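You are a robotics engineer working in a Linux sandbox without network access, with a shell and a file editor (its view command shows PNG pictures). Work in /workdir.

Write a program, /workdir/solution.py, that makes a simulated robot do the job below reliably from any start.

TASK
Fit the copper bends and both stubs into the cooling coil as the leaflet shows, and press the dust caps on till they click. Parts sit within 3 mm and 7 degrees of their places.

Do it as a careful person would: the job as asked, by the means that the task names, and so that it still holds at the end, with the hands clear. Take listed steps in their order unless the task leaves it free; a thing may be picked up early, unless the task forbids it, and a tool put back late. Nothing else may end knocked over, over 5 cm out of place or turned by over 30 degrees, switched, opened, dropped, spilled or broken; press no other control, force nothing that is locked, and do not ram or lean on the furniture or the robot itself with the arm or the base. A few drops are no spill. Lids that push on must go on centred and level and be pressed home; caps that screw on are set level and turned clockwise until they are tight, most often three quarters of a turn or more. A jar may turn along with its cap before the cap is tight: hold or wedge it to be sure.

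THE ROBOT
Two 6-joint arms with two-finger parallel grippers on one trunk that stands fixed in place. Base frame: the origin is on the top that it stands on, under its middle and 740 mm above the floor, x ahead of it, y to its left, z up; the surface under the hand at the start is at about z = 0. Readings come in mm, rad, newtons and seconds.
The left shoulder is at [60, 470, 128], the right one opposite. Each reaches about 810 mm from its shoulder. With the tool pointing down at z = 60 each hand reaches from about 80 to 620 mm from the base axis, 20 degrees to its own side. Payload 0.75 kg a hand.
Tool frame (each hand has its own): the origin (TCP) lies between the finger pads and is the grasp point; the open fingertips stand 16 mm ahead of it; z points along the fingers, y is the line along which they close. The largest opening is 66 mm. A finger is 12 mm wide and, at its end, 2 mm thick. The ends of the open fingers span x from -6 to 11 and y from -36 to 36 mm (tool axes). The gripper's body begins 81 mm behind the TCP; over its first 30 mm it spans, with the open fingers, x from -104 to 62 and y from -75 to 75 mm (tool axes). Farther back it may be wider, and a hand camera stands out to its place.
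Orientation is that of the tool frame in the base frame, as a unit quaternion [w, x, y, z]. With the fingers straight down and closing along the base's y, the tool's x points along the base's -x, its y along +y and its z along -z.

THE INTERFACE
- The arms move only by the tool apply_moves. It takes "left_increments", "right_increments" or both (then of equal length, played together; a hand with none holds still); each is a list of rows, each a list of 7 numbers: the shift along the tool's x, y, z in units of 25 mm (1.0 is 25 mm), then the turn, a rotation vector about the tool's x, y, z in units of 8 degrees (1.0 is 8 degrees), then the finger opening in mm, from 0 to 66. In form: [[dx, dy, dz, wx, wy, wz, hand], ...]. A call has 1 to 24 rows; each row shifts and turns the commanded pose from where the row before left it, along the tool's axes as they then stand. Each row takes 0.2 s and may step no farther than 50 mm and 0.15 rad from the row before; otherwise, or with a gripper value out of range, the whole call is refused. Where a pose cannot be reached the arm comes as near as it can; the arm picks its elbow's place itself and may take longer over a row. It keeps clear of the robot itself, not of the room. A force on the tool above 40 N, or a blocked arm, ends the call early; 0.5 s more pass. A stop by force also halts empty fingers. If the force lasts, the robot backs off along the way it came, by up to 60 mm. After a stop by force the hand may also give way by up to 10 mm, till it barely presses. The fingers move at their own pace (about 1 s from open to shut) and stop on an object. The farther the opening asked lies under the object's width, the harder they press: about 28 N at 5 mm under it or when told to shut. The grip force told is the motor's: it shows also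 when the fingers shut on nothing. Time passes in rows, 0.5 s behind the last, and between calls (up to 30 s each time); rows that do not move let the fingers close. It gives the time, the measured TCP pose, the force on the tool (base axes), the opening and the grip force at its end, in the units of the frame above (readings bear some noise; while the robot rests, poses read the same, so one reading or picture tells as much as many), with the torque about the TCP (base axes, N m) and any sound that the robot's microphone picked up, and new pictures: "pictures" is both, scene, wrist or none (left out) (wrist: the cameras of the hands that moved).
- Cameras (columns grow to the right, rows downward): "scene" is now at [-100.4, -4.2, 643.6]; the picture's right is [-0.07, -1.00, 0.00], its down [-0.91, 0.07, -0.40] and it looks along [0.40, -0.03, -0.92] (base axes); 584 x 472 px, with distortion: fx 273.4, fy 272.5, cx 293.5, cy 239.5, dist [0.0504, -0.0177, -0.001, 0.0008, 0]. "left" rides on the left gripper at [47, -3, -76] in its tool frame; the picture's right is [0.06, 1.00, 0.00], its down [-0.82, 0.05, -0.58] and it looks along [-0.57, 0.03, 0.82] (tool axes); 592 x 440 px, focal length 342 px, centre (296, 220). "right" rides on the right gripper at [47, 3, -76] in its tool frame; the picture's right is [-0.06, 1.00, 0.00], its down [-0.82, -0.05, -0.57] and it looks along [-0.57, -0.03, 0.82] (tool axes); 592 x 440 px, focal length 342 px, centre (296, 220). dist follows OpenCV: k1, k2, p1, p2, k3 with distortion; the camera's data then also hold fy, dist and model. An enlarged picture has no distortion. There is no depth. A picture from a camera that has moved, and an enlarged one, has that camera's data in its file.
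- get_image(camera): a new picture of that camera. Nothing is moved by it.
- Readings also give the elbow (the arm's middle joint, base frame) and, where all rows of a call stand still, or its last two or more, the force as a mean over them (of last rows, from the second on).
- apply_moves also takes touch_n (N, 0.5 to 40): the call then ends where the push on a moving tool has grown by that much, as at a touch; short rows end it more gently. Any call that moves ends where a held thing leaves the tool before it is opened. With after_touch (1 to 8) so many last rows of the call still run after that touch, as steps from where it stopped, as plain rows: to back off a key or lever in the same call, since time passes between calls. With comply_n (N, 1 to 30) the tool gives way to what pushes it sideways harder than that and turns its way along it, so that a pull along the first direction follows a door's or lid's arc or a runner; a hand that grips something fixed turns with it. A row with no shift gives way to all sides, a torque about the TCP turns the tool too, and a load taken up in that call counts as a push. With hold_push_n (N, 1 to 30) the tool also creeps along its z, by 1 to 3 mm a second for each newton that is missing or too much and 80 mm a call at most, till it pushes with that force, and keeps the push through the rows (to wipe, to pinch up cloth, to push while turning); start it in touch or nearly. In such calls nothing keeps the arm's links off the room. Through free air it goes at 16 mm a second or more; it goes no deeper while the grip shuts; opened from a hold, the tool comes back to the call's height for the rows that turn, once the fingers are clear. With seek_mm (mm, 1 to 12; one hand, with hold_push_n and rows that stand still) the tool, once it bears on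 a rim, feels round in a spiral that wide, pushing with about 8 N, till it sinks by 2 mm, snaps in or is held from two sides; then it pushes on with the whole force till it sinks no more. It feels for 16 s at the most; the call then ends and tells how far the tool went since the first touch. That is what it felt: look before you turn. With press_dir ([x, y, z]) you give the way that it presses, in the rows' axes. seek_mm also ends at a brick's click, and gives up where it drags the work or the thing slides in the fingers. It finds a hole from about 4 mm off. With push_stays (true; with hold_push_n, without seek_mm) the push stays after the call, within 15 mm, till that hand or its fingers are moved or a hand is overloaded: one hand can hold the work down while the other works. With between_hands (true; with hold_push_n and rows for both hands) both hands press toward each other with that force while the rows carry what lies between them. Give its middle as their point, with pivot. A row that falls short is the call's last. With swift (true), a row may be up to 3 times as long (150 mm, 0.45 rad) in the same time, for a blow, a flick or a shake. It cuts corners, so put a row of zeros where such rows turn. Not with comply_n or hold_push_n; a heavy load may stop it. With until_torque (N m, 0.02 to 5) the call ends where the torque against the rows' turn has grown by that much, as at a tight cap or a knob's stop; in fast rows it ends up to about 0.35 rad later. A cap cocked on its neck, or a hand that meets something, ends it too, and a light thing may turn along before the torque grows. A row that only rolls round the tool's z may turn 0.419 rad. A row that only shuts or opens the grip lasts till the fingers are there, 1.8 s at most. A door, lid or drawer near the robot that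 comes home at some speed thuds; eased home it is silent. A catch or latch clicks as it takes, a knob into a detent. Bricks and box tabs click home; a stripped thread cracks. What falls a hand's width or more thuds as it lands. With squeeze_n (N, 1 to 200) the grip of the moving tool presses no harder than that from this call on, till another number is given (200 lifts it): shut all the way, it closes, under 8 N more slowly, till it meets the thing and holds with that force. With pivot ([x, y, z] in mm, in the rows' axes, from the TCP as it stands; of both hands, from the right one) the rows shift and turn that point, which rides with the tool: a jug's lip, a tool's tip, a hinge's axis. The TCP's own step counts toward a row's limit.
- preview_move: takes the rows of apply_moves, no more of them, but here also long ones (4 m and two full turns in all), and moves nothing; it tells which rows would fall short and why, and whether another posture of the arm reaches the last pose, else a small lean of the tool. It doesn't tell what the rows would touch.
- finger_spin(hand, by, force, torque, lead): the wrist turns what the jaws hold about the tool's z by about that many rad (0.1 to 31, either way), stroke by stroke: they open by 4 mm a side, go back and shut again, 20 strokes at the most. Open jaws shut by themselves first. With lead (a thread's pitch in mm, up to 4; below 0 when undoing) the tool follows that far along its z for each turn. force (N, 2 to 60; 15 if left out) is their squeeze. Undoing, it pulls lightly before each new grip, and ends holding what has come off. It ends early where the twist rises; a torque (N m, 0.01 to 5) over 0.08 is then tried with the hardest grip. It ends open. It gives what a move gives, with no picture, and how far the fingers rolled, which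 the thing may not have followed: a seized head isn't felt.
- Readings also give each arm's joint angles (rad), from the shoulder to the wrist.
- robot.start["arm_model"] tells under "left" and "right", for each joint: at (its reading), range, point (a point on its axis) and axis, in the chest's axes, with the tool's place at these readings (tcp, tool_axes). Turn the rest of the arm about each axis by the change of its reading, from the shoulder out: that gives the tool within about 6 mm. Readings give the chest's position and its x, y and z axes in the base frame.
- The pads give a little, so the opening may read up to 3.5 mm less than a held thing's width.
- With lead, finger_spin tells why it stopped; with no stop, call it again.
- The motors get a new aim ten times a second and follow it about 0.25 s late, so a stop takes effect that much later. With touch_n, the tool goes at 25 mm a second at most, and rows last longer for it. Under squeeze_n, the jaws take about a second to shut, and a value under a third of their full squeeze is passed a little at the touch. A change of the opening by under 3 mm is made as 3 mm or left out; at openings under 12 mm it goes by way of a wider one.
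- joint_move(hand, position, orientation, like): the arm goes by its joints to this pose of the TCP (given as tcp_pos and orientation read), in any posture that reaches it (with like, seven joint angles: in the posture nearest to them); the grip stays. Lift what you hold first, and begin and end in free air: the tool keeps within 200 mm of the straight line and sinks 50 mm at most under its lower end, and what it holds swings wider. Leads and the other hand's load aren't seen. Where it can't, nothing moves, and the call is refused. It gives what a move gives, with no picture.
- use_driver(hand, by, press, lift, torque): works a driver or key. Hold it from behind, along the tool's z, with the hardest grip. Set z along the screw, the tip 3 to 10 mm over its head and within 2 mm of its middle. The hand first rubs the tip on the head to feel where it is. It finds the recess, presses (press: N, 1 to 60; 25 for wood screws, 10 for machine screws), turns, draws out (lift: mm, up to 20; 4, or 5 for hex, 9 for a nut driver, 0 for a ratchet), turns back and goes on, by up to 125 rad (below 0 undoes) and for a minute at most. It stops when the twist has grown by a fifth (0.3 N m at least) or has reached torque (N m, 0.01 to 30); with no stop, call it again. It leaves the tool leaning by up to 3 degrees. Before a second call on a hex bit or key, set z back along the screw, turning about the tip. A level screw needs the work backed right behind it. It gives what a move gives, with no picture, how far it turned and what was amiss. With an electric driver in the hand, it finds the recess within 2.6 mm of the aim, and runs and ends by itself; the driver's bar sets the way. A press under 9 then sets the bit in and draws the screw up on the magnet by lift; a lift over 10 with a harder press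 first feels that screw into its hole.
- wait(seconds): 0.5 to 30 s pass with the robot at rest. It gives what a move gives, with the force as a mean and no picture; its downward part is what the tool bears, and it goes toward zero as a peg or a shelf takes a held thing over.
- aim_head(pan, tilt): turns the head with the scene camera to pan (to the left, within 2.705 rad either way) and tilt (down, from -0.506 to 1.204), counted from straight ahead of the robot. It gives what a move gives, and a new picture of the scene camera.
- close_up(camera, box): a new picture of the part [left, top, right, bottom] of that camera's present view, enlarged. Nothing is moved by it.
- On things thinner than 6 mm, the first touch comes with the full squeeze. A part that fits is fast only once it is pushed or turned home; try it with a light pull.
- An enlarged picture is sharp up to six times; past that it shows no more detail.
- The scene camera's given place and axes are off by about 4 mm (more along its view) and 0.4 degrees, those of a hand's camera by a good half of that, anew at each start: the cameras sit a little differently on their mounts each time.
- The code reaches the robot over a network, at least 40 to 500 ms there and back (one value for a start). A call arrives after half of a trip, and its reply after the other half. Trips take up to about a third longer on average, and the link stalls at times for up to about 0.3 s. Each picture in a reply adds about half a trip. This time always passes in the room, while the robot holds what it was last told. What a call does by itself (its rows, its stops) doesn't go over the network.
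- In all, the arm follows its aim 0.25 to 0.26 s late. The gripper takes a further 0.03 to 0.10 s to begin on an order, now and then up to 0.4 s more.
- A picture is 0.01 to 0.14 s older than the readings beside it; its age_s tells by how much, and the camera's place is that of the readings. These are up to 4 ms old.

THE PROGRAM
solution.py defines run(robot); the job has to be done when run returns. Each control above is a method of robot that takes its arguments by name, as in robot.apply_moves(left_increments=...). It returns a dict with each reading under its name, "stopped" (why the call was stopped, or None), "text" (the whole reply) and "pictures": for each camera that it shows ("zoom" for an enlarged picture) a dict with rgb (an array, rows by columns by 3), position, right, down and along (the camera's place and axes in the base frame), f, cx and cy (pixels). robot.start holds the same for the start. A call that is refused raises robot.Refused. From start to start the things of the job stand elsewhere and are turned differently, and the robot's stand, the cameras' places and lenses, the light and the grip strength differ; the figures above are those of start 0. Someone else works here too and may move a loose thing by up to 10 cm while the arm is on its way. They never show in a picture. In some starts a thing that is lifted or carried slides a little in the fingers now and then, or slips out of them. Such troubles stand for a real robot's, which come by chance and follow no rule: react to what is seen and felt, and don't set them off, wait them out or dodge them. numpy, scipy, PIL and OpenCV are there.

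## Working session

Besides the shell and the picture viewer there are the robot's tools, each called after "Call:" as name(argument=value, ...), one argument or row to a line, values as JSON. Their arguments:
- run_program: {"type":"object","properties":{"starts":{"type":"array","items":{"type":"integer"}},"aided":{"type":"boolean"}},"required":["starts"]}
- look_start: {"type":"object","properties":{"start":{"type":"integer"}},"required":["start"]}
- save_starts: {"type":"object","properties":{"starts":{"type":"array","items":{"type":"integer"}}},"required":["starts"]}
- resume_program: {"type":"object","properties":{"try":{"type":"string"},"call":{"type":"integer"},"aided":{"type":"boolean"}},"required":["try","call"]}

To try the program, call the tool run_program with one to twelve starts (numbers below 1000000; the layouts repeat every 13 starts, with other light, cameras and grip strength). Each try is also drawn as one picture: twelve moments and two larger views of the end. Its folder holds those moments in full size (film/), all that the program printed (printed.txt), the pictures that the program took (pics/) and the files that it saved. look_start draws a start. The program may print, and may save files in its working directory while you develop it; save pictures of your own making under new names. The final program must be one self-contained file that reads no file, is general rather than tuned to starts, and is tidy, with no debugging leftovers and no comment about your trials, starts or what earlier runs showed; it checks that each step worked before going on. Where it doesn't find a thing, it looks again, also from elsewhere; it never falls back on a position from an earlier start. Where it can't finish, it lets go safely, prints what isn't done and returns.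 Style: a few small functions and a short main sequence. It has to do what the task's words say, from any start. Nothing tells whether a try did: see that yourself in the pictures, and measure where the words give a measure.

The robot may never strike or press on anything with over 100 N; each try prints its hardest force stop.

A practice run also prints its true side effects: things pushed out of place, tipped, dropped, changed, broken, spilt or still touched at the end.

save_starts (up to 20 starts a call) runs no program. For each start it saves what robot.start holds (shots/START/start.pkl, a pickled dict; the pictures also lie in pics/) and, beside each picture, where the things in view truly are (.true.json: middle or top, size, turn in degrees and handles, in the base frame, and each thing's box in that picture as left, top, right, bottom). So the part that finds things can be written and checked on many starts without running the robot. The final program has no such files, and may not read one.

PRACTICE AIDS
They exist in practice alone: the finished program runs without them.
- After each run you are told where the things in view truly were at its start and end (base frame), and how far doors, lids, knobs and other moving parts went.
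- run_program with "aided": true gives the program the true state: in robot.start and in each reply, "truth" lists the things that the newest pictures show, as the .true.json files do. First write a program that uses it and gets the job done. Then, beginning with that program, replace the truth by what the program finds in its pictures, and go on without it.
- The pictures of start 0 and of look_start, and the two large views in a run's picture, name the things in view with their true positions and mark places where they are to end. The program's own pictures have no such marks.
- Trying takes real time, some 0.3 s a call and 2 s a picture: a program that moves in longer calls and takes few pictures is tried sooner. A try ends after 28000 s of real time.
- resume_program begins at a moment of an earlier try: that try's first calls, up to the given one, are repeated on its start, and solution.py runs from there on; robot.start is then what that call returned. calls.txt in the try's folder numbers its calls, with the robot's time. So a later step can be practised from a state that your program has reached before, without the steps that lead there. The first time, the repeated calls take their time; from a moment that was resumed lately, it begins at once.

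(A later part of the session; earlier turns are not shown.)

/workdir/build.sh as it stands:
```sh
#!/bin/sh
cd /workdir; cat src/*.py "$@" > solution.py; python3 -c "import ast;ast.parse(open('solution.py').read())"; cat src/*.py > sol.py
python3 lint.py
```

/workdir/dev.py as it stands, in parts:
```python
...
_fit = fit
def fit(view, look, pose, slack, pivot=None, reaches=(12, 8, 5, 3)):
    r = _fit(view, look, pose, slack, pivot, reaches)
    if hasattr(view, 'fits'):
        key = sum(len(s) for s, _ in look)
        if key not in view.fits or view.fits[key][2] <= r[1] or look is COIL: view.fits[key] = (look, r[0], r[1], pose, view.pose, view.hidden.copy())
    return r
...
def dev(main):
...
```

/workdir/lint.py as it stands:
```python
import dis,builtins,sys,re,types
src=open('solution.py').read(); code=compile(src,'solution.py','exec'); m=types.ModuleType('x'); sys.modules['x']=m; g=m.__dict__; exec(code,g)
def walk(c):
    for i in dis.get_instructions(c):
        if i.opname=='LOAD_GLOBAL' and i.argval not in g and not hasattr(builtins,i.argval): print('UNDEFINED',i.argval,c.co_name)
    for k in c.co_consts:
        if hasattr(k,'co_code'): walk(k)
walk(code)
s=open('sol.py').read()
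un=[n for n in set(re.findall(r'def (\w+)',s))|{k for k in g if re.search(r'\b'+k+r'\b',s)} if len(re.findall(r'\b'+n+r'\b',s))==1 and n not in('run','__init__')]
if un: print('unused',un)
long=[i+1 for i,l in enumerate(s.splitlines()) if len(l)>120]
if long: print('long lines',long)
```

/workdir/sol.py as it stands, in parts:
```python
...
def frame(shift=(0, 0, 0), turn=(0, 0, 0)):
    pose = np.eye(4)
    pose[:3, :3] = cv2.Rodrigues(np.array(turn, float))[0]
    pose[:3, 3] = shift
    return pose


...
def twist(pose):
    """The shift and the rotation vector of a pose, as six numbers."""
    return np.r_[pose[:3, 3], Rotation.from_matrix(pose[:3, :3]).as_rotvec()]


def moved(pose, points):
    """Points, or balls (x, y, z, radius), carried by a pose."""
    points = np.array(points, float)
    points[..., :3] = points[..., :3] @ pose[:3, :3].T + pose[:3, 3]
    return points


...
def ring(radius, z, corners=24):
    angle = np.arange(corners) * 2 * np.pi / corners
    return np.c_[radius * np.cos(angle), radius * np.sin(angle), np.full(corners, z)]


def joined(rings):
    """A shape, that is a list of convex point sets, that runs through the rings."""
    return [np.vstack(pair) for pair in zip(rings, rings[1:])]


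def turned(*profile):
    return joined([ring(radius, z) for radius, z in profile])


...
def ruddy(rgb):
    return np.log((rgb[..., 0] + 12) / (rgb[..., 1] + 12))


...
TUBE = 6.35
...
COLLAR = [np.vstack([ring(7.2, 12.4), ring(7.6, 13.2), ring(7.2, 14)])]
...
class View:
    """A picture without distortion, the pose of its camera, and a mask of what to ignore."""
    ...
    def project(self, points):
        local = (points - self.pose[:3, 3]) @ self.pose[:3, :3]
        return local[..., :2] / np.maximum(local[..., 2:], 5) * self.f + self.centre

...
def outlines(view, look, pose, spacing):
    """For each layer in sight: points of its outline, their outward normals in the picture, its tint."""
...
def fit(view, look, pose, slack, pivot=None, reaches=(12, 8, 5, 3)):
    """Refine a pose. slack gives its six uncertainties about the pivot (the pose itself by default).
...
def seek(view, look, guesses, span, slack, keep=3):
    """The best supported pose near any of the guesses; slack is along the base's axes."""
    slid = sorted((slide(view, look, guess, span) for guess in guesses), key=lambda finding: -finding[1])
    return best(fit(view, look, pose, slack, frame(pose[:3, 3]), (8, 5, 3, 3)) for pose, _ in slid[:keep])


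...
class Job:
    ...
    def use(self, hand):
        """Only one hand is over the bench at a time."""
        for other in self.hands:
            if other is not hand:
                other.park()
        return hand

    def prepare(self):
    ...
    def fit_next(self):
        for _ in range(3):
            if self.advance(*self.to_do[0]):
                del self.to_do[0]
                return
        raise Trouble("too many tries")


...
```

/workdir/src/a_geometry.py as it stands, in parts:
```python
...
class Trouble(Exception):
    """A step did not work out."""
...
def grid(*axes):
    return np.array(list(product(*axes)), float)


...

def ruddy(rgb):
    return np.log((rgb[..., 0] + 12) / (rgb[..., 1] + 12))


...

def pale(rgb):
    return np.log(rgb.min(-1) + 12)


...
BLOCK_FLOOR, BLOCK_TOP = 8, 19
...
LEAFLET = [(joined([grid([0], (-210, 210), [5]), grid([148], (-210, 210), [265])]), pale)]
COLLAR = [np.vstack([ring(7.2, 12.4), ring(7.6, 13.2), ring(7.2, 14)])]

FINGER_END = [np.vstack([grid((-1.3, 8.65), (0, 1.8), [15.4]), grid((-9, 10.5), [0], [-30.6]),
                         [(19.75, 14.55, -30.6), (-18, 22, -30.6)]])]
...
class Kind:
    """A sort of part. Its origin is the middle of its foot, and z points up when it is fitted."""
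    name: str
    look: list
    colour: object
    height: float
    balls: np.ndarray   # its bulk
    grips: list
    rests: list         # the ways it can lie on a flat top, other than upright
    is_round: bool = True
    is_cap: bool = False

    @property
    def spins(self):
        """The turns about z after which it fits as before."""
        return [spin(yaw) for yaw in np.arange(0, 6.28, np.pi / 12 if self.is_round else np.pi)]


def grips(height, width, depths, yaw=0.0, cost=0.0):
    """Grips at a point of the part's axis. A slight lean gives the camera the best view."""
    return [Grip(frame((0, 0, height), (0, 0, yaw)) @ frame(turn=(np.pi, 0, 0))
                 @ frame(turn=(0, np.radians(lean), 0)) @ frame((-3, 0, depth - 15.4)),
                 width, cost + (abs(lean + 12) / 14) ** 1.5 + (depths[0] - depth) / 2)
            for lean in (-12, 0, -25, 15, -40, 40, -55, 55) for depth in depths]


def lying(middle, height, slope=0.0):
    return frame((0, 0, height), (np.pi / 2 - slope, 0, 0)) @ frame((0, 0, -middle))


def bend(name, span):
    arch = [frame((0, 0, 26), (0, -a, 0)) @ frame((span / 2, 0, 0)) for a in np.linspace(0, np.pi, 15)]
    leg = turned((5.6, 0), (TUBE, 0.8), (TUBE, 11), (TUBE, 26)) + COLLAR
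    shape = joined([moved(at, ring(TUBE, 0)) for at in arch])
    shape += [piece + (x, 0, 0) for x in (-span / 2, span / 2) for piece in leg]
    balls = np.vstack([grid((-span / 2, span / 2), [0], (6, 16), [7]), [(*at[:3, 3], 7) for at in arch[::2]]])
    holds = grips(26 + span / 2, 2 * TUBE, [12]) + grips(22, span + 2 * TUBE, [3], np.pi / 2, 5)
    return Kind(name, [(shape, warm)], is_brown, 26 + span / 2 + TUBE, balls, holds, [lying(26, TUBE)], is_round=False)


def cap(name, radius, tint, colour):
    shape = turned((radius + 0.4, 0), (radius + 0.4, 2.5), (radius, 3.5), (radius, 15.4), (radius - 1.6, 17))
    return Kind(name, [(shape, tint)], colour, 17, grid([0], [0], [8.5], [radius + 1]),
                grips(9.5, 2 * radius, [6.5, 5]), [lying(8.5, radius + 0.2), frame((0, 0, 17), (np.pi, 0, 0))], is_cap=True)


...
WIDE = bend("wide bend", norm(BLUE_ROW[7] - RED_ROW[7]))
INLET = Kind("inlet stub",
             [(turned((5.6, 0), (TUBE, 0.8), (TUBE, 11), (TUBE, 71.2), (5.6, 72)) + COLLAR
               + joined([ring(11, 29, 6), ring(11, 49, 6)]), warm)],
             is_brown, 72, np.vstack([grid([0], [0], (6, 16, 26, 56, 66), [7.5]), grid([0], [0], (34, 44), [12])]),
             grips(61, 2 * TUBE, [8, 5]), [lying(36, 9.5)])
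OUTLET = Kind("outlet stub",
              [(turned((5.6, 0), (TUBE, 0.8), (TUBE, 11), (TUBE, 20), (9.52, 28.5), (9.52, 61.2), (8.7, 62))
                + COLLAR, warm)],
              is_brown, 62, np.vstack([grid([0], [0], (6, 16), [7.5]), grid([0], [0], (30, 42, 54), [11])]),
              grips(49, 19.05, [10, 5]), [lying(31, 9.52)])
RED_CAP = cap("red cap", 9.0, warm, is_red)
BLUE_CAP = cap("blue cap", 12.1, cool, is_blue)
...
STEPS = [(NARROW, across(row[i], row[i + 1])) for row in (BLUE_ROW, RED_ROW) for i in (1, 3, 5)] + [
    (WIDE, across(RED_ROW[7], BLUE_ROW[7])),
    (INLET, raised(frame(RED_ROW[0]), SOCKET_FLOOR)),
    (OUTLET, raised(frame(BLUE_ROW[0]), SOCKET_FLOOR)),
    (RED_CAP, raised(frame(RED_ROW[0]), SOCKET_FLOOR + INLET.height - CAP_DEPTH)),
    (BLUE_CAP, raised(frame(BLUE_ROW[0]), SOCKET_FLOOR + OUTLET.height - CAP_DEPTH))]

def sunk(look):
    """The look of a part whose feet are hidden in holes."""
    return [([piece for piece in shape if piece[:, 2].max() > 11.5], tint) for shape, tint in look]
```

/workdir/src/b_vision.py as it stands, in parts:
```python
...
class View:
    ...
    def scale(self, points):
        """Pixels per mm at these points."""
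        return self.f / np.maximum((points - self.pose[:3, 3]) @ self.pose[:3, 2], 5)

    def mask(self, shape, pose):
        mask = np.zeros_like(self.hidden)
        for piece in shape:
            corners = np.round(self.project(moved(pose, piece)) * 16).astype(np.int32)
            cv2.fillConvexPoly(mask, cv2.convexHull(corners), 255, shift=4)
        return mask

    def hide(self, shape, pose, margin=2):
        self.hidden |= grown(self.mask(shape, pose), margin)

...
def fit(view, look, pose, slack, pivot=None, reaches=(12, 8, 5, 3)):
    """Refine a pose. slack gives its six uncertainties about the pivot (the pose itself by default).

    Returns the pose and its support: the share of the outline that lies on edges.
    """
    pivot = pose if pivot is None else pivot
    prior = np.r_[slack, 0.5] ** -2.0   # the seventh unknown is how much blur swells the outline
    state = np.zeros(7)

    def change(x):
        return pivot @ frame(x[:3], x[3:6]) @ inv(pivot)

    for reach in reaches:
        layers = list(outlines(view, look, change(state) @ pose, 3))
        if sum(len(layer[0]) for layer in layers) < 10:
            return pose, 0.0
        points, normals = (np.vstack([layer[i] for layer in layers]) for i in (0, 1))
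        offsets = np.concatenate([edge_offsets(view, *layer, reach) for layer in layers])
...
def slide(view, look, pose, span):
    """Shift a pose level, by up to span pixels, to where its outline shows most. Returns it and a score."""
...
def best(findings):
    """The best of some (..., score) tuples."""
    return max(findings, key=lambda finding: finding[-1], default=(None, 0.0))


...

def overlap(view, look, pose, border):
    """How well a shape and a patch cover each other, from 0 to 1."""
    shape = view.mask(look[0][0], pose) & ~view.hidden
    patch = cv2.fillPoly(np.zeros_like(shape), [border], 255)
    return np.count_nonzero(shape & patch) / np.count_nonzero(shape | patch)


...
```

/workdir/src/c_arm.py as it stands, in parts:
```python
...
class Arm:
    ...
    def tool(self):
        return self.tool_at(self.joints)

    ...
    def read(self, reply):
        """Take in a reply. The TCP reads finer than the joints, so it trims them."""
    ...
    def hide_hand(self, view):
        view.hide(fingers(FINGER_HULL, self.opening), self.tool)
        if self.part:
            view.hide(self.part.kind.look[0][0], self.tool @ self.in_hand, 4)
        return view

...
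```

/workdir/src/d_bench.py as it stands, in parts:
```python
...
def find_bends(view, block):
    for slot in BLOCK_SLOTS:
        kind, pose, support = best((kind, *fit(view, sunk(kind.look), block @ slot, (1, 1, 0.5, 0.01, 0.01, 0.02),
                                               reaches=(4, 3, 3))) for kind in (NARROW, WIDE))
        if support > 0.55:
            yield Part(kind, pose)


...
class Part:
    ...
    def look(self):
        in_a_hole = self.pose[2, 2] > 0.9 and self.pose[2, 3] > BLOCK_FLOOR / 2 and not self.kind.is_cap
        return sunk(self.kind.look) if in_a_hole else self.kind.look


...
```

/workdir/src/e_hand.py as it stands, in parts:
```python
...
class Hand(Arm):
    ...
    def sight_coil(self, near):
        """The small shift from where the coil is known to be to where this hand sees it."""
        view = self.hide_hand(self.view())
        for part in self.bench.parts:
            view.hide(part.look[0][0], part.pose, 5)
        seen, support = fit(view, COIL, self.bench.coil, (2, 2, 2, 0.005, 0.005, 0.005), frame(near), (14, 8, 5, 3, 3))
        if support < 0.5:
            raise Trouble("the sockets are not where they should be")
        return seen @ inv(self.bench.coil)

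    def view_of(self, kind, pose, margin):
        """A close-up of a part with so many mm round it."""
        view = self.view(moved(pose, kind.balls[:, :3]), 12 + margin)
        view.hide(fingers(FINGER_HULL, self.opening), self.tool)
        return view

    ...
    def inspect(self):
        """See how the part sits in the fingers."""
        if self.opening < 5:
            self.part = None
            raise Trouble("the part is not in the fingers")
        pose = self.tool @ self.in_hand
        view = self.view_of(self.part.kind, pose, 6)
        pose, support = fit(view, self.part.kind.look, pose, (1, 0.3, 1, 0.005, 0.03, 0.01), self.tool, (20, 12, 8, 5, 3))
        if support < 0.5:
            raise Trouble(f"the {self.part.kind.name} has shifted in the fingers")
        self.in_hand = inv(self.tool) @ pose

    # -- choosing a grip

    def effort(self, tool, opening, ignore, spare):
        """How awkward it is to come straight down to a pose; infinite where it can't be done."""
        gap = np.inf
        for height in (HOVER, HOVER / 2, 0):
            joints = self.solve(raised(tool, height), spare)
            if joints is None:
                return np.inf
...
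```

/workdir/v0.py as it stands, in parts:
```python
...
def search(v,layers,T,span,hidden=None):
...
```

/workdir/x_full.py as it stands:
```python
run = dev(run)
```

View /workdir/tmp/m.png

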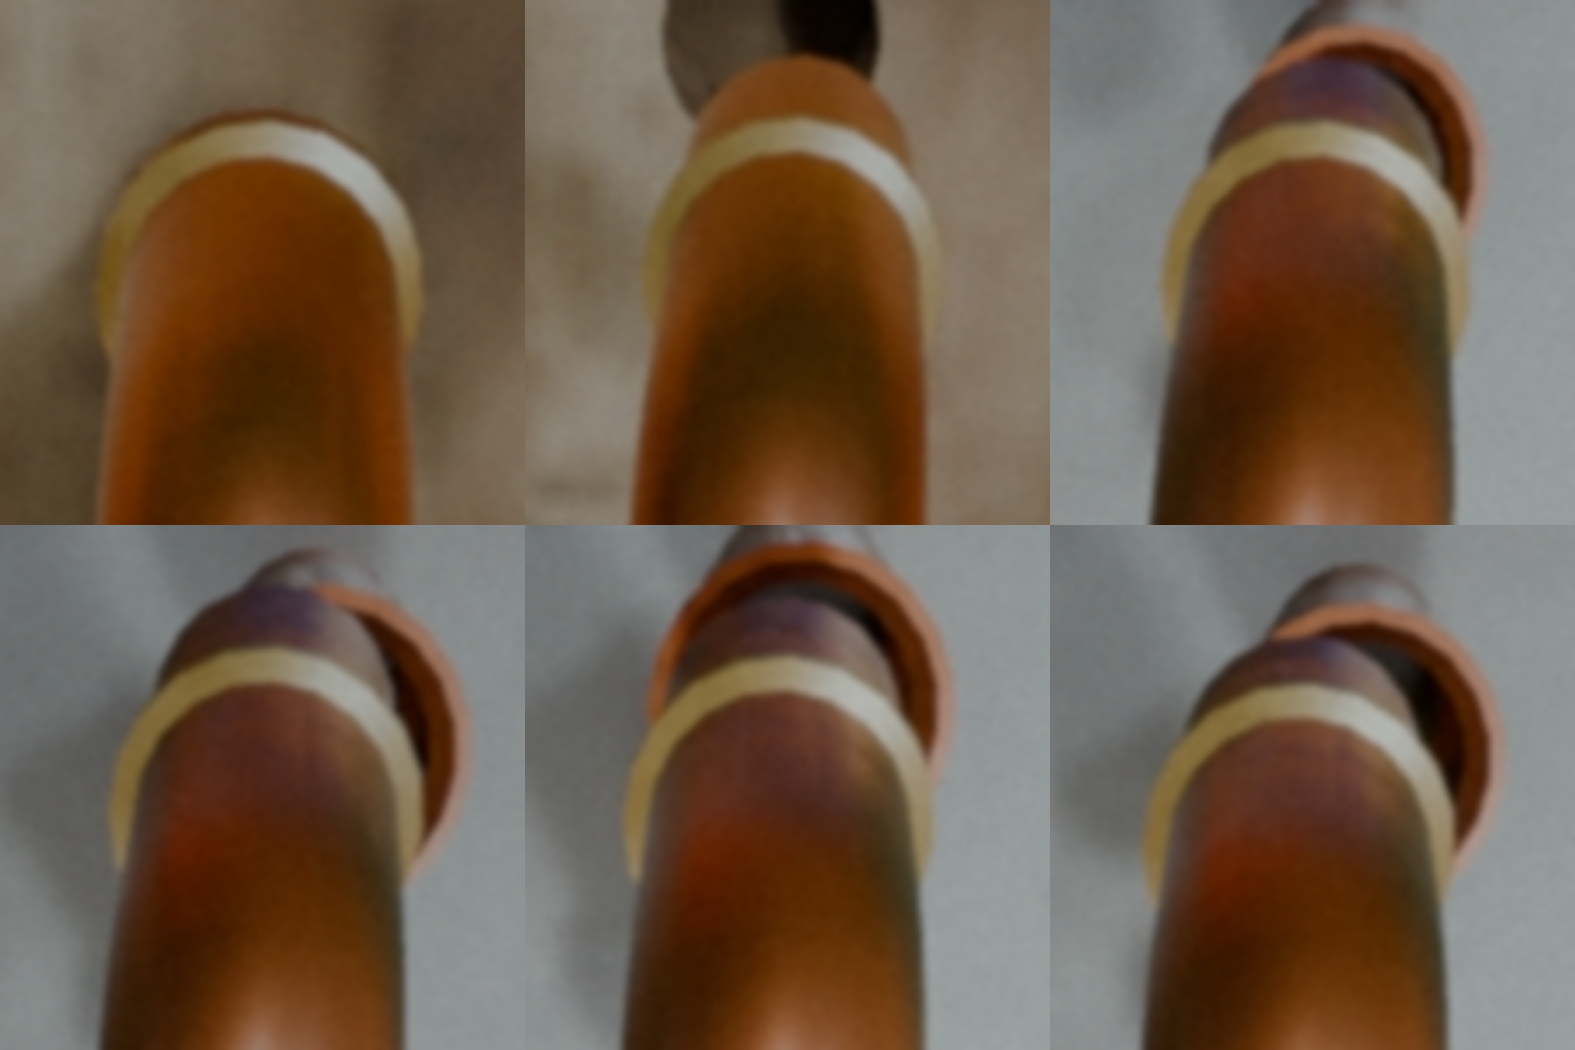

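```bash
cd /workdir && cat > ov.py <<'E'
"""offline helpers for saved views"""
import pickle, cv2, numpy as np, importlib
import sol
from sol import *
np.set_printoptions(precision=2, suppress=True, linewidth=200)
def tw(p):
    t = twist(p); return np.r_[t[:3], np.degrees(t[3:])]
def load(run, n):
    import glob
    d=pickle.load(open(glob.glob(f'runs/{run}*/v{n:04d}.pkl')[0],'rb'))
    im=cv2.imdecode(d['png'],1)[...,::-1]
    v=View({'rgb':im,'f':d['f'],'cx':d['centre'][0]+.5,'cy':d['centre'][1]+.5},d['pose'])
    v.rgb=im.astype(np.float32); v.d=d; v.meta=d['meta']
    if d['fits']: v.hidden=cv2.imdecode(d['fits'][0][5],0); v.guess=d['fits'][0][3]; v.found=d['fits'][0][1]
    return v
def draw(v, items, text='', zoom=1):
    im=np.ascontiguousarray(v.rgb.clip(0,255).astype(np.uint8)[...,::-1])
    im=cv2.resize(im,None,fx=zoom,fy=zoom,interpolation=cv2.INTER_CUBIC)
    for look,pose,col in items:
        for pts,_,_ in outlines(v,look,pose,4):
            for q in v.project(pts): cv2.circle(im,tuple(np.round((q+.5)*zoom-.5).astype(int).tolist()),1,col,-1)
    cv2.putText(im,text,(3,18),0,0.6,(0,255,255),2)
    return im
def sheet(ims, cols, out='tmp/m.png'):
    ims=list(ims)
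    while len(ims)%cols: ims.append(np.zeros_like(ims[0]))
    cv2.imwrite(out,np.vstack([np.hstack(ims[i:i+cols]) for i in range(0,len(ims),cols)]))
E
cat > u2.py <<'E'
from ov import *
def coppery(rgb): return ruddy(rgb)-0.4*np.log(rgb[...,1]+12)
def brassy(rgb): return -coppery(rgb)
def look(span=38, zc=13.6):
    arch = [frame((0, 0, 26), (0, -a, 0)) @ frame((span / 2, 0, 0)) for a in np.linspace(0, np.pi, 15)]
    two=lambda sh:[p+(x,0,0) for x in (-span/2,span/2) for p in sh]
    return [(joined([moved(at, ring(TUBE, 0)) for at in arch])+two(turned((TUBE,zc),(TUBE,26))),coppery),(two(COLLAR),brassy)]
calls,start=pickle.load(open('runs/013_start2/calls.pkl','rb'))
print([(t['name'],t['centre'],t['yaw']) for t in start['truth'] if 'bend' in t['name']])
ims=[]
lk=look()
for n in (65,69,72):
    v=load('013',n)
    p,s=seek(v,lk,[v.guess],20,(5,5,1.5,.003,.003,.1))
    print(n,s,tw(p))
    ims.append(draw(v,[(lk,p,(0,255,0))],'%d %.2f'%(n,s),2)[:,400:820])
v79=load('013',79); ih=inv(v79.meta['tool'])@v79.guess@inv(load('013',72).found)@p
for n in (79,82,85,101,104,118):
    v=load('013',n); T=v.meta['tool']
    p,s=fit(v,lk,T@ih,(1, 0.3, 1, 0.005, 0.03, 0.01), T, (20, 12, 8, 5, 3))
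    print(n,s,tw(inv(T@ih)@p))
    ims.append(draw(v,[(lk,p,(0,255,0))],'%d %.2f'%(n,s),2)[:,400:820])
sheet([ims[i] for i in (2,3,5,8)],4)
E
python3 u2.py
```

```text
[('narrow coil bend', [226.0, 371.0, 35.0], -92.0), ('narrow coil bend', [272.0, 369.0, 35.0], -92.0), ('narrow coil bend', [318.0, 367.0, 35.0], -92.0), ('narrow coil bend', [363.0, 365.0, 35.0], -92.0), ('narrow coil bend', [104.0, -197.0, 35.0], -98.0), ('narrow coil bend', [149.0, -203.0, 35.0], -98.0), ('wide coil bend', [195.0, -209.0, 37.0], -98.0)]
65 0.8515625 [273.79 364.01   7.64  -0.     0.16  87.76]
69 0.8914141414141414 [273.56 364.51   7.81   0.08   0.21  87.9 ]
72 0.9045346062052506 [273.51 364.6    7.83   0.12   0.25  88.07]
79 0.8837209302325582 [ 0.51 -0.65 -0.09 -0.81 -0.7  -0.46]
82 0.8669201520912547 [ 0.21 -0.59 -0.51 -0.78 -0.32 -0.66]
85 0.8939393939393939 [ 0.32 -0.71 -0.14 -0.87 -0.3  -0.37]
101 0.8638132295719845 [-0.29 -0.29  0.04 -0.14  0.4  -0.21]
104 0.9045801526717557 [-0.24 -0.2   0.25 -0.1   0.47 -0.44]
118 0.5058823529411764 [-0.71 -0.26 -0.68 -0.17  0.74 -0.21]
```

View /workdir/tmp/m.png

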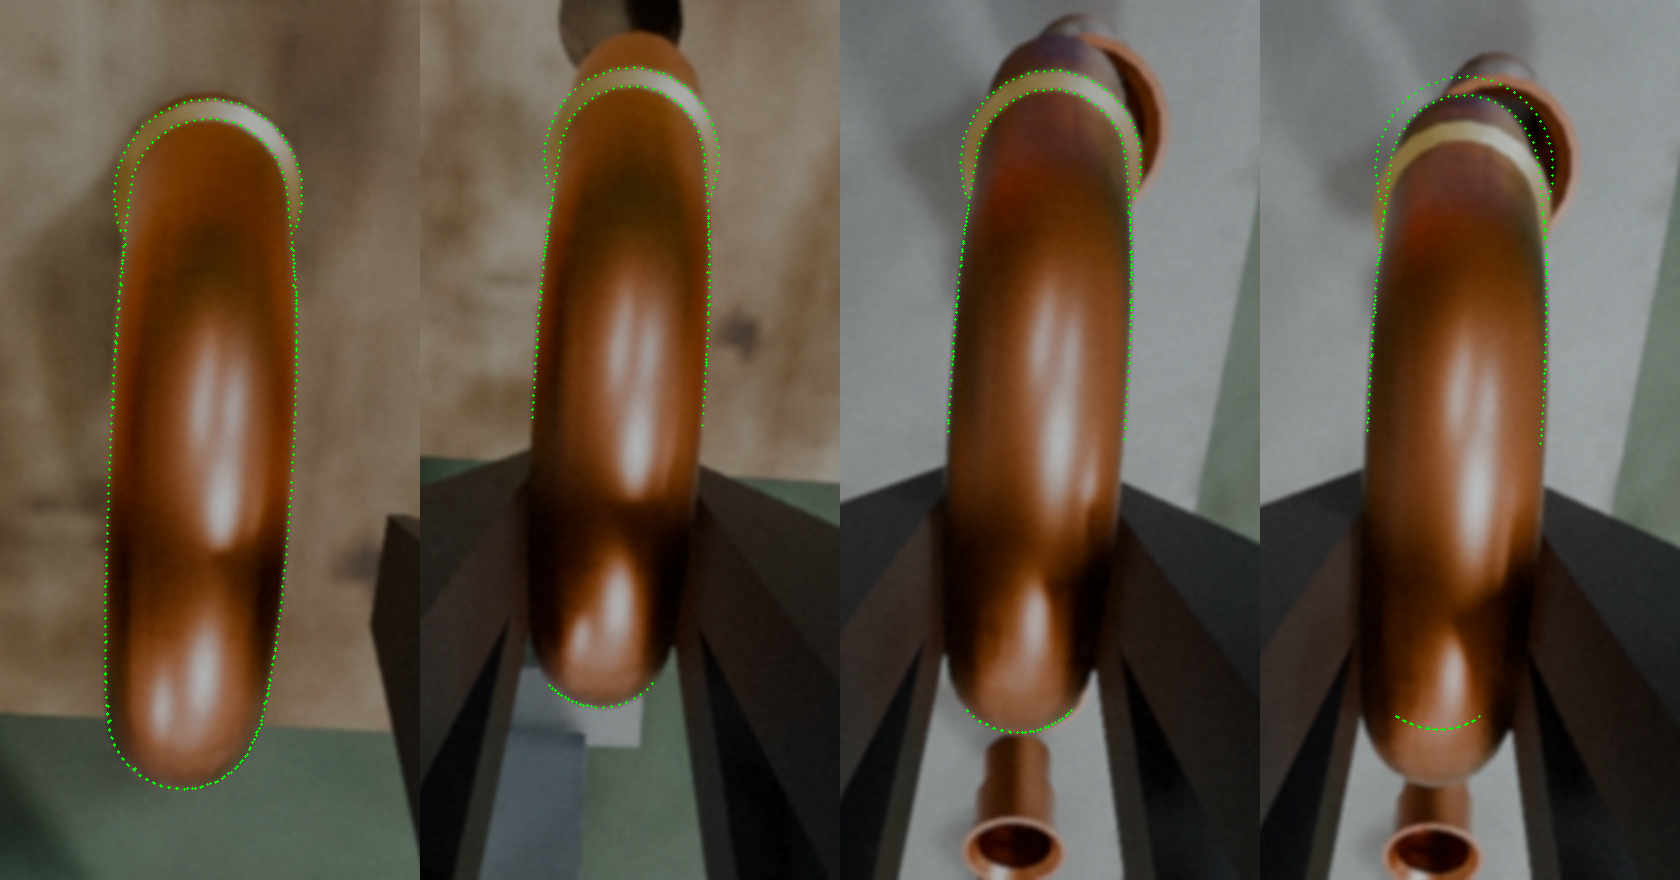

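```bash
cd /workdir && python3 - <<'E'
import re
def sub(path, old, new, n=1):
    s=open(path).read(); assert s.count(old)>=1, (path, old); 
    if n==1: assert s.count(old)==1, (path, old, s.count(old))
    open(path,'w').write(s.replace(old,new))
g='src/a_geometry.py'
sub(g,'''def pale(rgb):''','''def coppery(rgb):
    return ruddy(rgb) - 0.4 * np.log(rgb[..., 1] + 12)


def brassy(rgb):
    return -coppery(rgb)


def pale(rgb):''')
sub(g,'''COLLAR = [np.vstack([ring(7.2, 12.4), ring(7.6, 13.2), ring(7.2, 14)])]
''','''COLLAR = [np.vstack([ring(7.2, 12.4), ring(7.6, 13.2), ring(7.2, 14)])]
FOOT = turned((5.6, 0), (TUBE, 0.8), (TUBE, 12.8))
''')
sub(g,'''    @property
    def spins(self):''','''    @property
    def shape(self):
        return whole(self.look)

    @property
    def spins(self):''')
sub(g,'''def ruddy(rgb):''','''def whole(look):
    return [piece for shape, _ in look for piece in shape]


def ruddy(rgb):''')
s=open(g).read()
a=s.index('def bend(name, span):'); b=s.index('def cap(name')
s=s[:a]+'''def bend(name, span):
    def both(leg):
        return [piece + (x, 0, 0) for x in (-span / 2, span / 2) for piece in leg]

    arch = [frame((0, 0, 26), (0, -a, 0)) @ frame((span / 2, 0, 0)) for a in np.linspace(0, np.pi, 15)]
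    tube = joined([moved(at, ring(TUBE, 0)) for at in arch]) + both(turned((TUBE, 13.6), (TUBE, 26)))
    look = [(tube, coppery), (both(COLLAR), brassy), (both(FOOT), coppery)]
    balls = np.vstack([grid((-span / 2, span / 2), [0], (6, 16), [7]), [(*at[:3, 3], 7) for at in arch[::2]]])
    holds = grips(26 + span / 2, 2 * TUBE, [12]) + grips(22, span + 2 * TUBE, [3], np.pi / 2, 5)
    return Kind(name, look, is_brown, 26 + span / 2 + TUBE, balls, holds, [lying(26, TUBE)], is_round=False)


'''+s[b:]
a=s.index('INLET = Kind('); b=s.index('RED_CAP = cap(')
s=s[:a]+'''INLET = Kind("inlet stub",
             [(turned((TUBE, 13.6), (TUBE, 71.2), (5.6, 72)) + joined([ring(11, 29, 6), ring(11, 49, 6)]), coppery),
              (COLLAR, brassy), (FOOT, coppery)],
             is_brown, 72, np.vstack([grid([0], [0], (6, 16, 26, 56, 66), [7.5]), grid([0], [0], (34, 44), [12])]),
             grips(61, 2 * TUBE, [8, 5]), [lying(36, 9.5)])
OUTLET = Kind("outlet stub",
              [(turned((TUBE, 13.6), (TUBE, 20), (9.52, 28.5), (9.52, 61.2), (8.7, 62)), coppery),
               (COLLAR, brassy), (FOOT, coppery)],
              is_brown, 62, np.vstack([grid([0], [0], (6, 16), [7.5]), grid([0], [0], (30, 42, 54), [11])]),
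              grips(49, 19.05, [10, 5]), [lying(31, 9.52)])
'''+s[b:]
a=s.index('\n\ndef sunk(look)')
s=s[:a]+'\n'
open(g,'w').write(s)
v='src/b_vision.py'
sub(v,'''def overlap(view, look, pose, border):
    """How well a shape and a patch cover each other, from 0 to 1."""
    shape = view.mask(look[0][0], pose) & ~view.hidden''','''def overlap(view, look, pose, border):
    """How well a shape and a patch cover each other, from 0 to 1."""
    shape = view.mask(whole(look), pose) & ~view.hidden''')
sub(v,'''def fit(view, look, pose, slack, pivot=None, reaches=(12, 8, 5, 3)):
    """Refine a pose. slack gives its six uncertainties about the pivot (the pose itself by default).

    Returns''','''def fit(view, look, pose, slack, pivot=None, reaches=(12, 8, 5, 3), start=None):
    """Refine a pose. slack gives its six uncertainties about the pivot (the pose itself by default).

    The search may start elsewhere. Returns''')
sub(v,'''    state = np.zeros(7)

''','''    state = np.zeros(7) if start is None else np.r_[twist(inv(pivot) @ start @ inv(pose) @ pivot), 0]

''')
d='src/d_bench.py'
sub(d,'sunk(kind.look)','kind.look[:2]')
sub(d,'''        in_a_hole = self.pose[2, 2] > 0.9 and self.pose[2, 3] > BLOCK_FLOOR / 2 and not self.kind.is_cap
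        return sunk(self.kind.look) if in_a_hole else self.kind.look''','''        """Without the feet, if they are in holes."""
        in_holes = self.pose[2, 2] > 0.9 and self.pose[2, 3] > BLOCK_FLOOR / 2
        return self.kind.look[:2] if in_holes else self.kind.look''')
sub(d,'part.kind.look[0][0]','part.kind.shape')
h='src/e_hand.py'
sub(h,'view.hide(part.look[0][0], part.pose, 5)','view.hide(whole(part.look), part.pose, 5)')
sub('src/c_arm.py','self.part.kind.look[0][0]','self.part.kind.shape')
s=open(h).read()
a=s.index('        pose = self.tool @ self.in_hand\n        view = self.view_of(self.part.kind, pose, 6)'); b=s.index('    # -- choosing a grip')
s=s[:a]+'''        kind, tool, before = self.part.kind, self.tool, self.tool @ self.in_hand
        view = self.view_of(kind, before, 8)

        def refined(guess):
            return fit(view, kind.look, before, (1, 0.3, 1, 0.005, 0.02, 0.01), tool, (8, 5, 3, 3), guess)

        slips = [tool @ frame((0, 0, drop), (0, tilt, 0)) @ self.in_hand
                 for drop in (0, 3, -3) for tilt in (0, 0.1, -0.1, 0.2, -0.2, 0.35, -0.35)]
        slid = [slide(view, kind.look, slip, 4 * view.scale(tool[:3, 3])) for slip in slips]
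        pose, support = best([refined(before), refined(slid[0][0])])
        slipped, more_support = refined(best(slid)[0])
        if more_support > support + 0.05:
            pose, support = slipped, more_support
        if support < 0.4:
            raise Trouble(f"the {kind.name} is askew in the fingers")
        self.in_hand = inv(tool) @ pose

'''+s[b:]
open(h,'w').write(s)
sub('dev.py','''def fit(view, look, pose, slack, pivot=None, reaches=(12, 8, 5, 3)):
    r = _fit(view, look, pose, slack, pivot, reaches)''','''def fit(view, look, pose, *a, **k):
    r = _fit(view, look, pose, *a, **k)''')
E
cat > ed.py <<'E'
def sub(path, old, new, n=1):
    s=open(path).read(); assert s.count(old)==n, (path, old, s.count(old))
    open(path,'w').write(s.replace(old,new))
def between(path, a, b, new):
    s=open(path).read(); assert s.count(a)==1,(a,s.count(a)); i=s.index(a); j=s.index(b,i+1) if b else len(s)
    open(path,'w').write(s[:i]+new+s[j:])
A,B,C,D,E,F=['src/%s.py'%n for n in 'a_geometry b_vision c_arm d_bench e_hand f_job'.split()]
E
./build.sh dev.py x_full.py; cat s3.py; cat p1.py
```

```text
long lines [224, 654, 754, 755, 773, 944]
import sol,time
from s2 import *
class R:
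    def __init__(s,T): s.T=T
    def aim_head(s,**k): s.i=0; return {'pictures':{'scene':s.T[0]}}
    def close_up(s,**k): s.i+=1; return {'pictures':{'zoom':s.T[[0,1,3,2,4,6,5,7,9,8][s.i]]}}
o=sol.recognise
def rec(*a):
    r=o(*a); r[2]>0.9 and print('   rec',r[0].name,np.round(r[1][:3,3]),round(r[1][2,2],1),round(r[2],2),end=""); return r
sol.recognise=rec
os_=sol.seek
def sk(v,look,*a,**k):
    r=os_(v,look,*a,**k)
    for n in ('COIL','BLOCK','LEAFLET'):
        if look is getattr(sol,n): print('   ',n,None if r[0] is None else np.round(r[0][:3,3]),round(r[1],2),end='')
    return r
sol.seek=sk
for i in map(int,sys.argv[1:]) if sys.argv[1:] else range(12):
    T=pickle.load(open(f'runs/008_start{i}/tiles.pkl','rb')); t0=time.time()
    v=plan_view(R(T)); b=Bench(); b.survey(v)
    tr=np.array([t['centre'] for t in truth(i)])
    v.hidden[:]=0
    print(i,'%.1fs'%(time.time()-t0),'missing',[k.name for k in b.missing()],'err',[int(norm(tr[:,:2]-p.pose[:2,3],axis=1).min()) for p in b.parts],
      [[int(100*fit(v,sunk(k.look),bl@s,(1,1,.5,.01,.01,.02),reaches=(4,3,3))[1]) for k in (NARROW,WIDE)] for bl in b.blocks for s in BLOCK_SLOTS])
# offline planning check on true layouts
from s2 import *
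import sol,time
KN={'inlet stub':INLET,'wide outlet stub':OUTLET,'red dust cap':RED_CAP,'blue dust cap':BLUE_CAP,'narrow coil bend':NARROW,'wide coil bend':WIDE}
def world(i):
    class R: start=pickle.load(open(f'shots/{i}/start.pkl','rb'))
    job=Job(R); b=job.bench; T=truth(i)
    if i==1: T=[t for t in T if t['name'] not in('finned cooling coil','red dust cap')]+[dict(name='finned cooling coil',centre=[227,-24,0],yaw=90),dict(name='red dust cap',centre=[337,-4,9],yaw=0)]
    for t in T:
        P=frame((*t['centre'][:2],0),(0,0,np.radians(t.get('yaw',0))))
        if t['name'] in KN: b.parts.append(Part(KN[t['name']],raised(P,8*('bend' in t['name']))))
        elif 'cooling' in t['name']: b.coil=P
        elif 'block' in t['name']: b.blocks.append(P@spin(np.pi/2))
        elif 'leaflet' in t['name']: b.leaflet=P@spin(np.pi/2)@frame((-97,0,0))
    for h in job.hands: h.joints=h.aim=h.home; h.droop*=0
    return job
rows=[0]
def play(s,aims):
    P=[s.chain(a)[0] for a in [s.aim,*aims]]
    for a,b in zip(P,P[1:]):
        t=twist(inv(a)@b); assert norm(t[:3])<49 and norm(t[3:])<.148,t
    s.aim=np.array(aims[-1]); s.joints=np.clip(s.joints,s.aim-FRICTION,s.aim+FRICTION); s.opening=s.asked_opening or s.w; rows[0]+=len(aims)+3
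Arm.play=play
Hand.sight=lambda *a,**k:None; Hand.inspect=lambda *a:None; Hand.sight_seat=lambda s,seat:seat; Hand.press=lambda *a:True
Hand.confirm=lambda *a:None
op=Hand.pick
def pick(s,part,grip):
    s.w=grip.width; print(' %s:%s/%.0f'%(s.name[0],part.kind.name[:3],np.degrees(np.arcsin(grip.tool[2,0]))),end='x'*(grip.width>40)); op(s,part,grip)
Hand.pick=pick
osd=Hand.set_down
def sd(s,spot): print('>%d,%d'%tuple(spot[:2,3]),end=''); osd(s,spot)
Hand.set_down=sd
if __name__=='__main__':
  for i in range(13):
    job=world(i); t0=time.time(); rows[0]=0; print(i,end='')
    try:
        while job.to_do:
            if job.advance(*job.to_do[0]): del job.to_do[0]
    except Trouble as e: print(' TROUBLE',e,end='')
    print(' %.0fs sim %.0fs'%(time.time()-t0,rows[0]*.2))
```

```bash
cd /workdir
sed -i 's/sunk(k.look)/k.look[:2]/' s3.py && python3 s3.py 2>&1 | sed 's/.*  \([0-9]* [0-9.]*s missing\)/\1/' | grep -o '[0-9]* [0-9.]*s missing.*'
cat > x_stub.py <<'E'
STEPS_ALL = list(STEPS)
def _main(robot):
    job = Job(robot)
    job.prepare()
    job.to_do = [STEPS[0]] + STEPS[7:]
    while job.to_do:
        job.fit_next()
    job.use(None)
run = dev(_main)
E
./build.sh dev.py x_stub.py
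```

```text
930 3.8s missing [] err [11, 10, 10, 10, 11, 10, 10, 10, 12, 12, 10] [[14, 27], [51, 95], [85, 50], [89, 44], [87, 49], [88, 50], [93, 52], [94, 47]]
91 5.3s missing ['red cap'] err [4, 3, 3, 4, 4, 3, 4, 5, 5, 3] [[94, 54], [94, 58], [98, 62], [87, 50], [85, 58], [92, 56], [56, 90], [26, 19]]
912 5.7s missing [] err [4, 4, 3, 4, 4, 4, 4, 4, 4, 4, 3] [[1, 12], [42, 91], [89, 36], [91, 39], [87, 5], [84, 37], [88, 49], [92, 43]]
923 4.5s missing [] err [2, 1, 1, 1, 1, 1, 1, 1, 1, 2, 1] [[2, 5], [30, 89], [79, 6], [84, 8], [86, 5], [78, 16], [78, 11], [81, 7]]
964 3.1s missing ['blue cap'] err [1, 1, 1, 2, 2, 2, 2, 2, 2, 2] [[8, 23], [47, 90], [89, 40], [91, 35], [89, 53], [89, 45], [88, 48], [92, 49]]
95 6.0s missing [] err [6, 6, 6, 5, 7, 8, 8, 7, 7, 7, 7] [[90, 4], [82, 10], [80, 9], [88, 35], [2, 6], [35, 89], [86, 7], [84, 25]]
966 5.3s missing [] err [5, 6, 6, 5, 5, 4, 4, 4, 5, 4, 5] [[4, 15], [33, 94], [89, 37], [90, 45], [87, 6], [81, 9], [81, 7], [89, 8]]
817 4.4s missing ['inlet stub'] err [3, 3, 3, 3, 3, 3, 3, 4, 3, 3] [[87, 44], [84, 41], [92, 52], [93, 46], [1, 7], [30, 92], [85, 26], [90, 39]]
898 5.1s missing [] err [2, 2, 2, 4, 4, 4, 4, 3, 1, 3, 2] [[1, 9], [32, 93], [92, 40], [93, 37], [90, 5], [79, 13], [83, 12], [87, 32]]
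99 4.3s missing [] err [9, 9, 8, 9, 9, 9, 8, 9, 9, 7, 8] [[83, 6], [84, 8], [85, 11], [87, 5], [3, 7], [33, 89], [85, 6], [82, 10]]
9310 5.0s missing [] err [6, 6, 6, 5, 5, 5, 5, 7, 6, 6, 6] [[2, 6], [19, 91], [77, 7], [83, 6], [93, 45], [89, 45], [91, 48], [92, 54]]
9311 3.0s missing ['red cap'] err [6, 5, 6, 5, 5, 5, 5, 6, 6, 5] [[2, 17], [45, 91], [89, 41], [91, 40], [92, 41], [92, 45], [91, 53], [92, 59]]
long lines [224, 654, 754, 755, 773, 944]
```

Call:
run_program(
  starts=[2,6,0],
  aided=true,
)

```text
start 2: the program crashed; ended at 488 s after 282 calls; force stops 0; side effects: rbc red cap is still touched; picture: runs/014_start2/film.png
truly, at the start (base frame, mm): narrow coil bend middle [226.0, 371.0, 35.0], turned -92.0 degrees; narrow coil bend middle [272.0, 369.0, 35.0], turned -92.0 degrees; narrow coil bend middle [318.0, 367.0, 35.0], turned -92.0 degrees; narrow coil bend middle [363.0, 365.0, 35.0], turned -92.0 degrees; narrow coil bend middle [104.0, -197.0, 35.0], turned -98.0 degrees; narrow coil bend middle [149.0, -203.0, 35.0], turned -98.0 degrees; wide coil bend middle [195.0, -209.0, 37.0], turned -98.0 degrees; inlet stub middle [337.0, 85.0, 36.0], turned 13.0 degrees; wide outlet stub middle [354.0, -124.0, 31.0], turned -25.0 degrees; red dust cap middle [389.0, -74.0, 9.0], turned 125.0 degrees; blue dust cap middle [157.0, -321.0, 9.0], turned 35.0 degrees; finned cooling coil middle [223.0, 74.0, 62.0], turned -90.0 degrees; leaflet middle [550.0, 201.0, 133.0], turned -91.0 degrees; drilled kitting block middle [172.0, -206.0, 10.0], turned -8.0 degrees; drilled kitting block middle [295.0, 368.0, 10.0], turned -2.0 degrees
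truly, at the end (base frame, mm): narrow coil bend middle [242.0, 147.0, 139.0], turned -90.0 degrees; narrow coil bend middle [272.0, 369.0, 35.0], turned -92.0 degrees; narrow coil bend middle [318.0, 367.0, 35.0], turned -92.0 degrees; narrow coil bend middle [104.0, -197.0, 35.0], turned -98.0 degrees; narrow coil bend middle [149.0, -203.0, 35.0], turned -98.0 degrees; wide coil bend middle [195.0, -209.0, 37.0], turned -98.0 degrees; inlet stub middle [196.0, 228.0, 176.0], turned 100.0 degrees; wide outlet stub middle [242.0, 204.0, 143.0], turned 13.0 degrees; red dust cap middle [193.0, 236.0, 207.0], turned -174.0 degrees; blue dust cap middle [157.0, -321.0, 9.0], turned 35.0 degrees; finned cooling coil middle [221.0, 80.0, 62.0], turned -90.0 degrees; drilled kitting block middle [295.0, 368.0, 10.0], turned -2.0 degrees; leaflet middle [550.0, 201.0, 133.0], turned -91.0 degrees; drilled kitting block middle [172.0, -206.0, 10.0], turned -8.0 degrees
Traceback (most recent call last):
  File "solution.py", line 1278, in run
    try: main(_Proxy(robot))
         ~~~~^^^^^^^^^^^^^^^
  File "solution.py", line 1290, in _main
    job.fit_next()
    ~~~~~~~~~~~~^^
  File "solution.py", line 1182, in fit_next
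    if self.advance(*self.to_do[0]):
       ~~~~~~~~~~~~^^^^^^^^^^^^^^^^
  File "solution.py", line 1174, in advance
    hand.insert(self.bench.coil @ seat)
    ~~~~~~~~~~~^^^^^^^^^^^^^^^^^^^^^^^^
  File "solution.py", line 1073, in insert
    target = self.sight_seat(seat)
  File "solution.py", line 1247, in f
    try: r = o(s, *a, **k)
             ~^^^^^^^^^^^^
  File "solution.py", line 1050, in sight_seat
    raise Trouble(f"the {stub.kind.name} is not in its socket")
<run_path>.Trouble: the inlet stub is not in its socket

start 6: the program crashed; ended at 187 s after 108 calls; force stops 0; side effects: none; picture: runs/014_start6/film.png
truly, at the start (base frame, mm): narrow coil bend middle [192.0, 291.0, 35.0], turned -52.0 degrees; narrow coil bend middle [229.0, 319.0, 35.0], turned -52.0 degrees; narrow coil bend middle [265.0, 348.0, 35.0], turned -52.0 degrees; narrow coil bend middle [301.0, 376.0, 35.0], turned -52.0 degrees; narrow coil bend middle [129.0, -247.0, 35.0], turned -85.0 degrees; narrow coil bend middle [174.0, -243.0, 35.0], turned -85.0 degrees; wide coil bend middle [220.0, -239.0, 37.0], turned -85.0 degrees; inlet stub middle [370.0, -236.0, 36.0], turned 95.0 degrees; wide outlet stub middle [427.0, -43.0, 31.0], turned 93.0 degrees; red dust cap middle [512.0, -133.0, 9.0], turned 9.0 degrees; blue dust cap middle [548.0, -224.0, 9.0], turned -9.0 degrees; finned cooling coil middle [273.0, 24.0, 62.0], turned -90.0 degrees; drilled kitting block middle [197.0, -241.0, 10.0], turned 5.0 degrees; drilled kitting block middle [247.0, 334.0, 10.0], turned 38.0 degrees; leaflet middle [657.0, 135.0, 133.0], turned -88.0 degrees
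truly, at the end (base frame, mm): narrow coil bend middle [192.0, 291.0, 35.0], turned -52.0 degrees; narrow coil bend middle [228.0, 320.0, 35.0], turned -52.0 degrees; narrow coil bend middle [264.0, 348.0, 35.0], turned -52.0 degrees; narrow coil bend middle [295.0, 91.0, 139.0], turned -90.0 degrees; narrow coil bend middle [129.0, -247.0, 35.0], turned -85.0 degrees; narrow coil bend middle [174.0, -243.0, 35.0], turned -85.0 degrees; wide coil bend middle [220.0, -239.0, 37.0], turned -85.0 degrees; inlet stub middle [370.0, -236.0, 36.0], turned 95.0 degrees; wide outlet stub middle [427.0, -43.0, 31.0], turned 93.0 degrees; red dust cap middle [512.0, -133.0, 9.0], turned 9.0 degrees; blue dust cap middle [548.0, -224.0, 9.0], turned -9.0 degrees; drilled kitting block middle [197.0, -241.0, 10.0], turned 5.0 degrees; finned cooling coil middle [273.0, 24.0, 62.0], turned -90.0 degrees; drilled kitting block middle [246.0, 334.0, 10.0], turned 38.0 degrees
Traceback (most recent call last):
  File "solution.py", line 1278, in run
    try: main(_Proxy(robot))
         ~~~~^^^^^^^^^^^^^^^
  File "solution.py", line 1290, in _main
    job.fit_next()
    ~~~~~~~~~~~~^^
  File "solution.py", line 1182, in fit_next
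    if self.advance(*self.to_do[0]):
       ~~~~~~~~~~~~^^^^^^^^^^^^^^^^
  File "solution.py", line 1172, in advance
    self.use(hand).pick(part, grip)
    ~~~~~~~~~~~~~~~~~~~^^^^^^^^^^^^
  File "solution.py", line 1247, in f
    try: r = o(s, *a, **k)
             ~^^^^^^^^^^^^
  File "solution.py", line 1012, in pick
    self.sight(part, within)
    ~~~~~~~~~~^^^^^^^^^^^^^^
  File "solution.py", line 1247, in f
    try: r = o(s, *a, **k)
             ~^^^^^^^^^^^^
  File "solution.py", line 946, in sight
    raise Trouble(f"the {part.kind.name} is not where it was")
<run_path>.Trouble: the inlet stub is not where it was

start 0: the program crashed; ended at 193 s after 110 calls; force stops 0; side effects: none; picture: runs/014_start0/film.png
truly, at the start (base frame, mm): narrow coil bend middle [80.0, 271.0, 35.0], turned -97.0 degrees; narrow coil bend middle [126.0, 265.0, 35.0], turned -97.0 degrees; narrow coil bend middle [172.0, 259.0, 35.0], turned -97.0 degrees; narrow coil bend middle [217.0, 253.0, 35.0], turned -97.0 degrees; narrow coil bend middle [54.0, -310.0, 35.0], turned -84.0 degrees; narrow coil bend middle [99.0, -305.0, 35.0], turned -84.0 degrees; wide coil bend middle [145.0, -301.0, 37.0], turned -84.0 degrees; inlet stub middle [252.0, -256.0, 36.0], turned 29.0 degrees; wide outlet stub middle [219.0, 56.0, 31.0], turned -86.0 degrees; red dust cap middle [211.0, -410.0, 9.0], turned 40.0 degrees; blue dust cap middle [240.0, -138.0, 9.0], turned 88.0 degrees; leaflet middle [440.0, -1.0, 133.0], turned -98.0 degrees; finned cooling coil middle [123.0, -26.0, 62.0], turned -90.0 degrees; drilled kitting block middle [122.0, -303.0, 10.0], turned 6.0 degrees; drilled kitting block middle [149.0, 262.0, 10.0], turned -7.0 degrees
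truly, at the end (base frame, mm): narrow coil bend middle [145.0, 40.0, 139.0], turned -90.0 degrees; narrow coil bend middle [126.0, 265.0, 35.0], turned -97.0 degrees; narrow coil bend middle [172.0, 259.0, 35.0], turned -97.0 degrees; narrow coil bend middle [217.0, 253.0, 35.0], turned -97.0 degrees; narrow coil bend middle [54.0, -310.0, 35.0], turned -84.0 degrees; narrow coil bend middle [99.0, -305.0, 35.0], turned -84.0 degrees; wide coil bend middle [145.0, -301.0, 37.0], turned -84.0 degrees; inlet stub middle [252.0, -256.0, 36.0], turned 29.0 degrees; wide outlet stub middle [219.0, 56.0, 31.0], turned -86.0 degrees; red dust cap middle [211.0, -410.0, 9.0], turned 40.0 degrees; blue dust cap middle [240.0, -138.0, 9.0], turned 88.0 degrees; drilled kitting block middle [122.0, -303.0, 10.0], turned 6.0 degrees; finned cooling coil middle [123.0, -26.0, 62.0], turned -90.0 degrees; leaflet middle [440.0, -1.0, 133.0], turned -98.0 degrees; drilled kitting block middle [149.0, 262.0, 10.0], turned -7.0 degrees
Traceback (most recent call last):
  File "solution.py", line 1278, in run
    try: main(_Proxy(robot))
         ~~~~^^^^^^^^^^^^^^^
  File "solution.py", line 1290, in _main
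    job.fit_next()
    ~~~~~~~~~~~~^^
  File "solution.py", line 1182, in fit_next
    if self.advance(*self.to_do[0]):
       ~~~~~~~~~~~~^^^^^^^^^^^^^^^^
  File "solution.py", line 1172, in advance
    self.use(hand).pick(part, grip)
    ~~~~~~~~~~~~~~~~~~~^^^^^^^^^^^^
  File "solution.py", line 1247, in f
    try: r = o(s, *a, **k)
             ~^^^^^^^^^^^^
  File "solution.py", line 1012, in pick
    self.sight(part, within)
    ~~~~~~~~~~^^^^^^^^^^^^^^
  File "solution.py", line 1247, in f
    try: r = o(s, *a, **k)
             ~^^^^^^^^^^^^
  File "solution.py", line 946, in sight
    raise Trouble(f"the {part.kind.name} is not where it was")
<run_path>.Trouble: the inlet stub is not where it was
```

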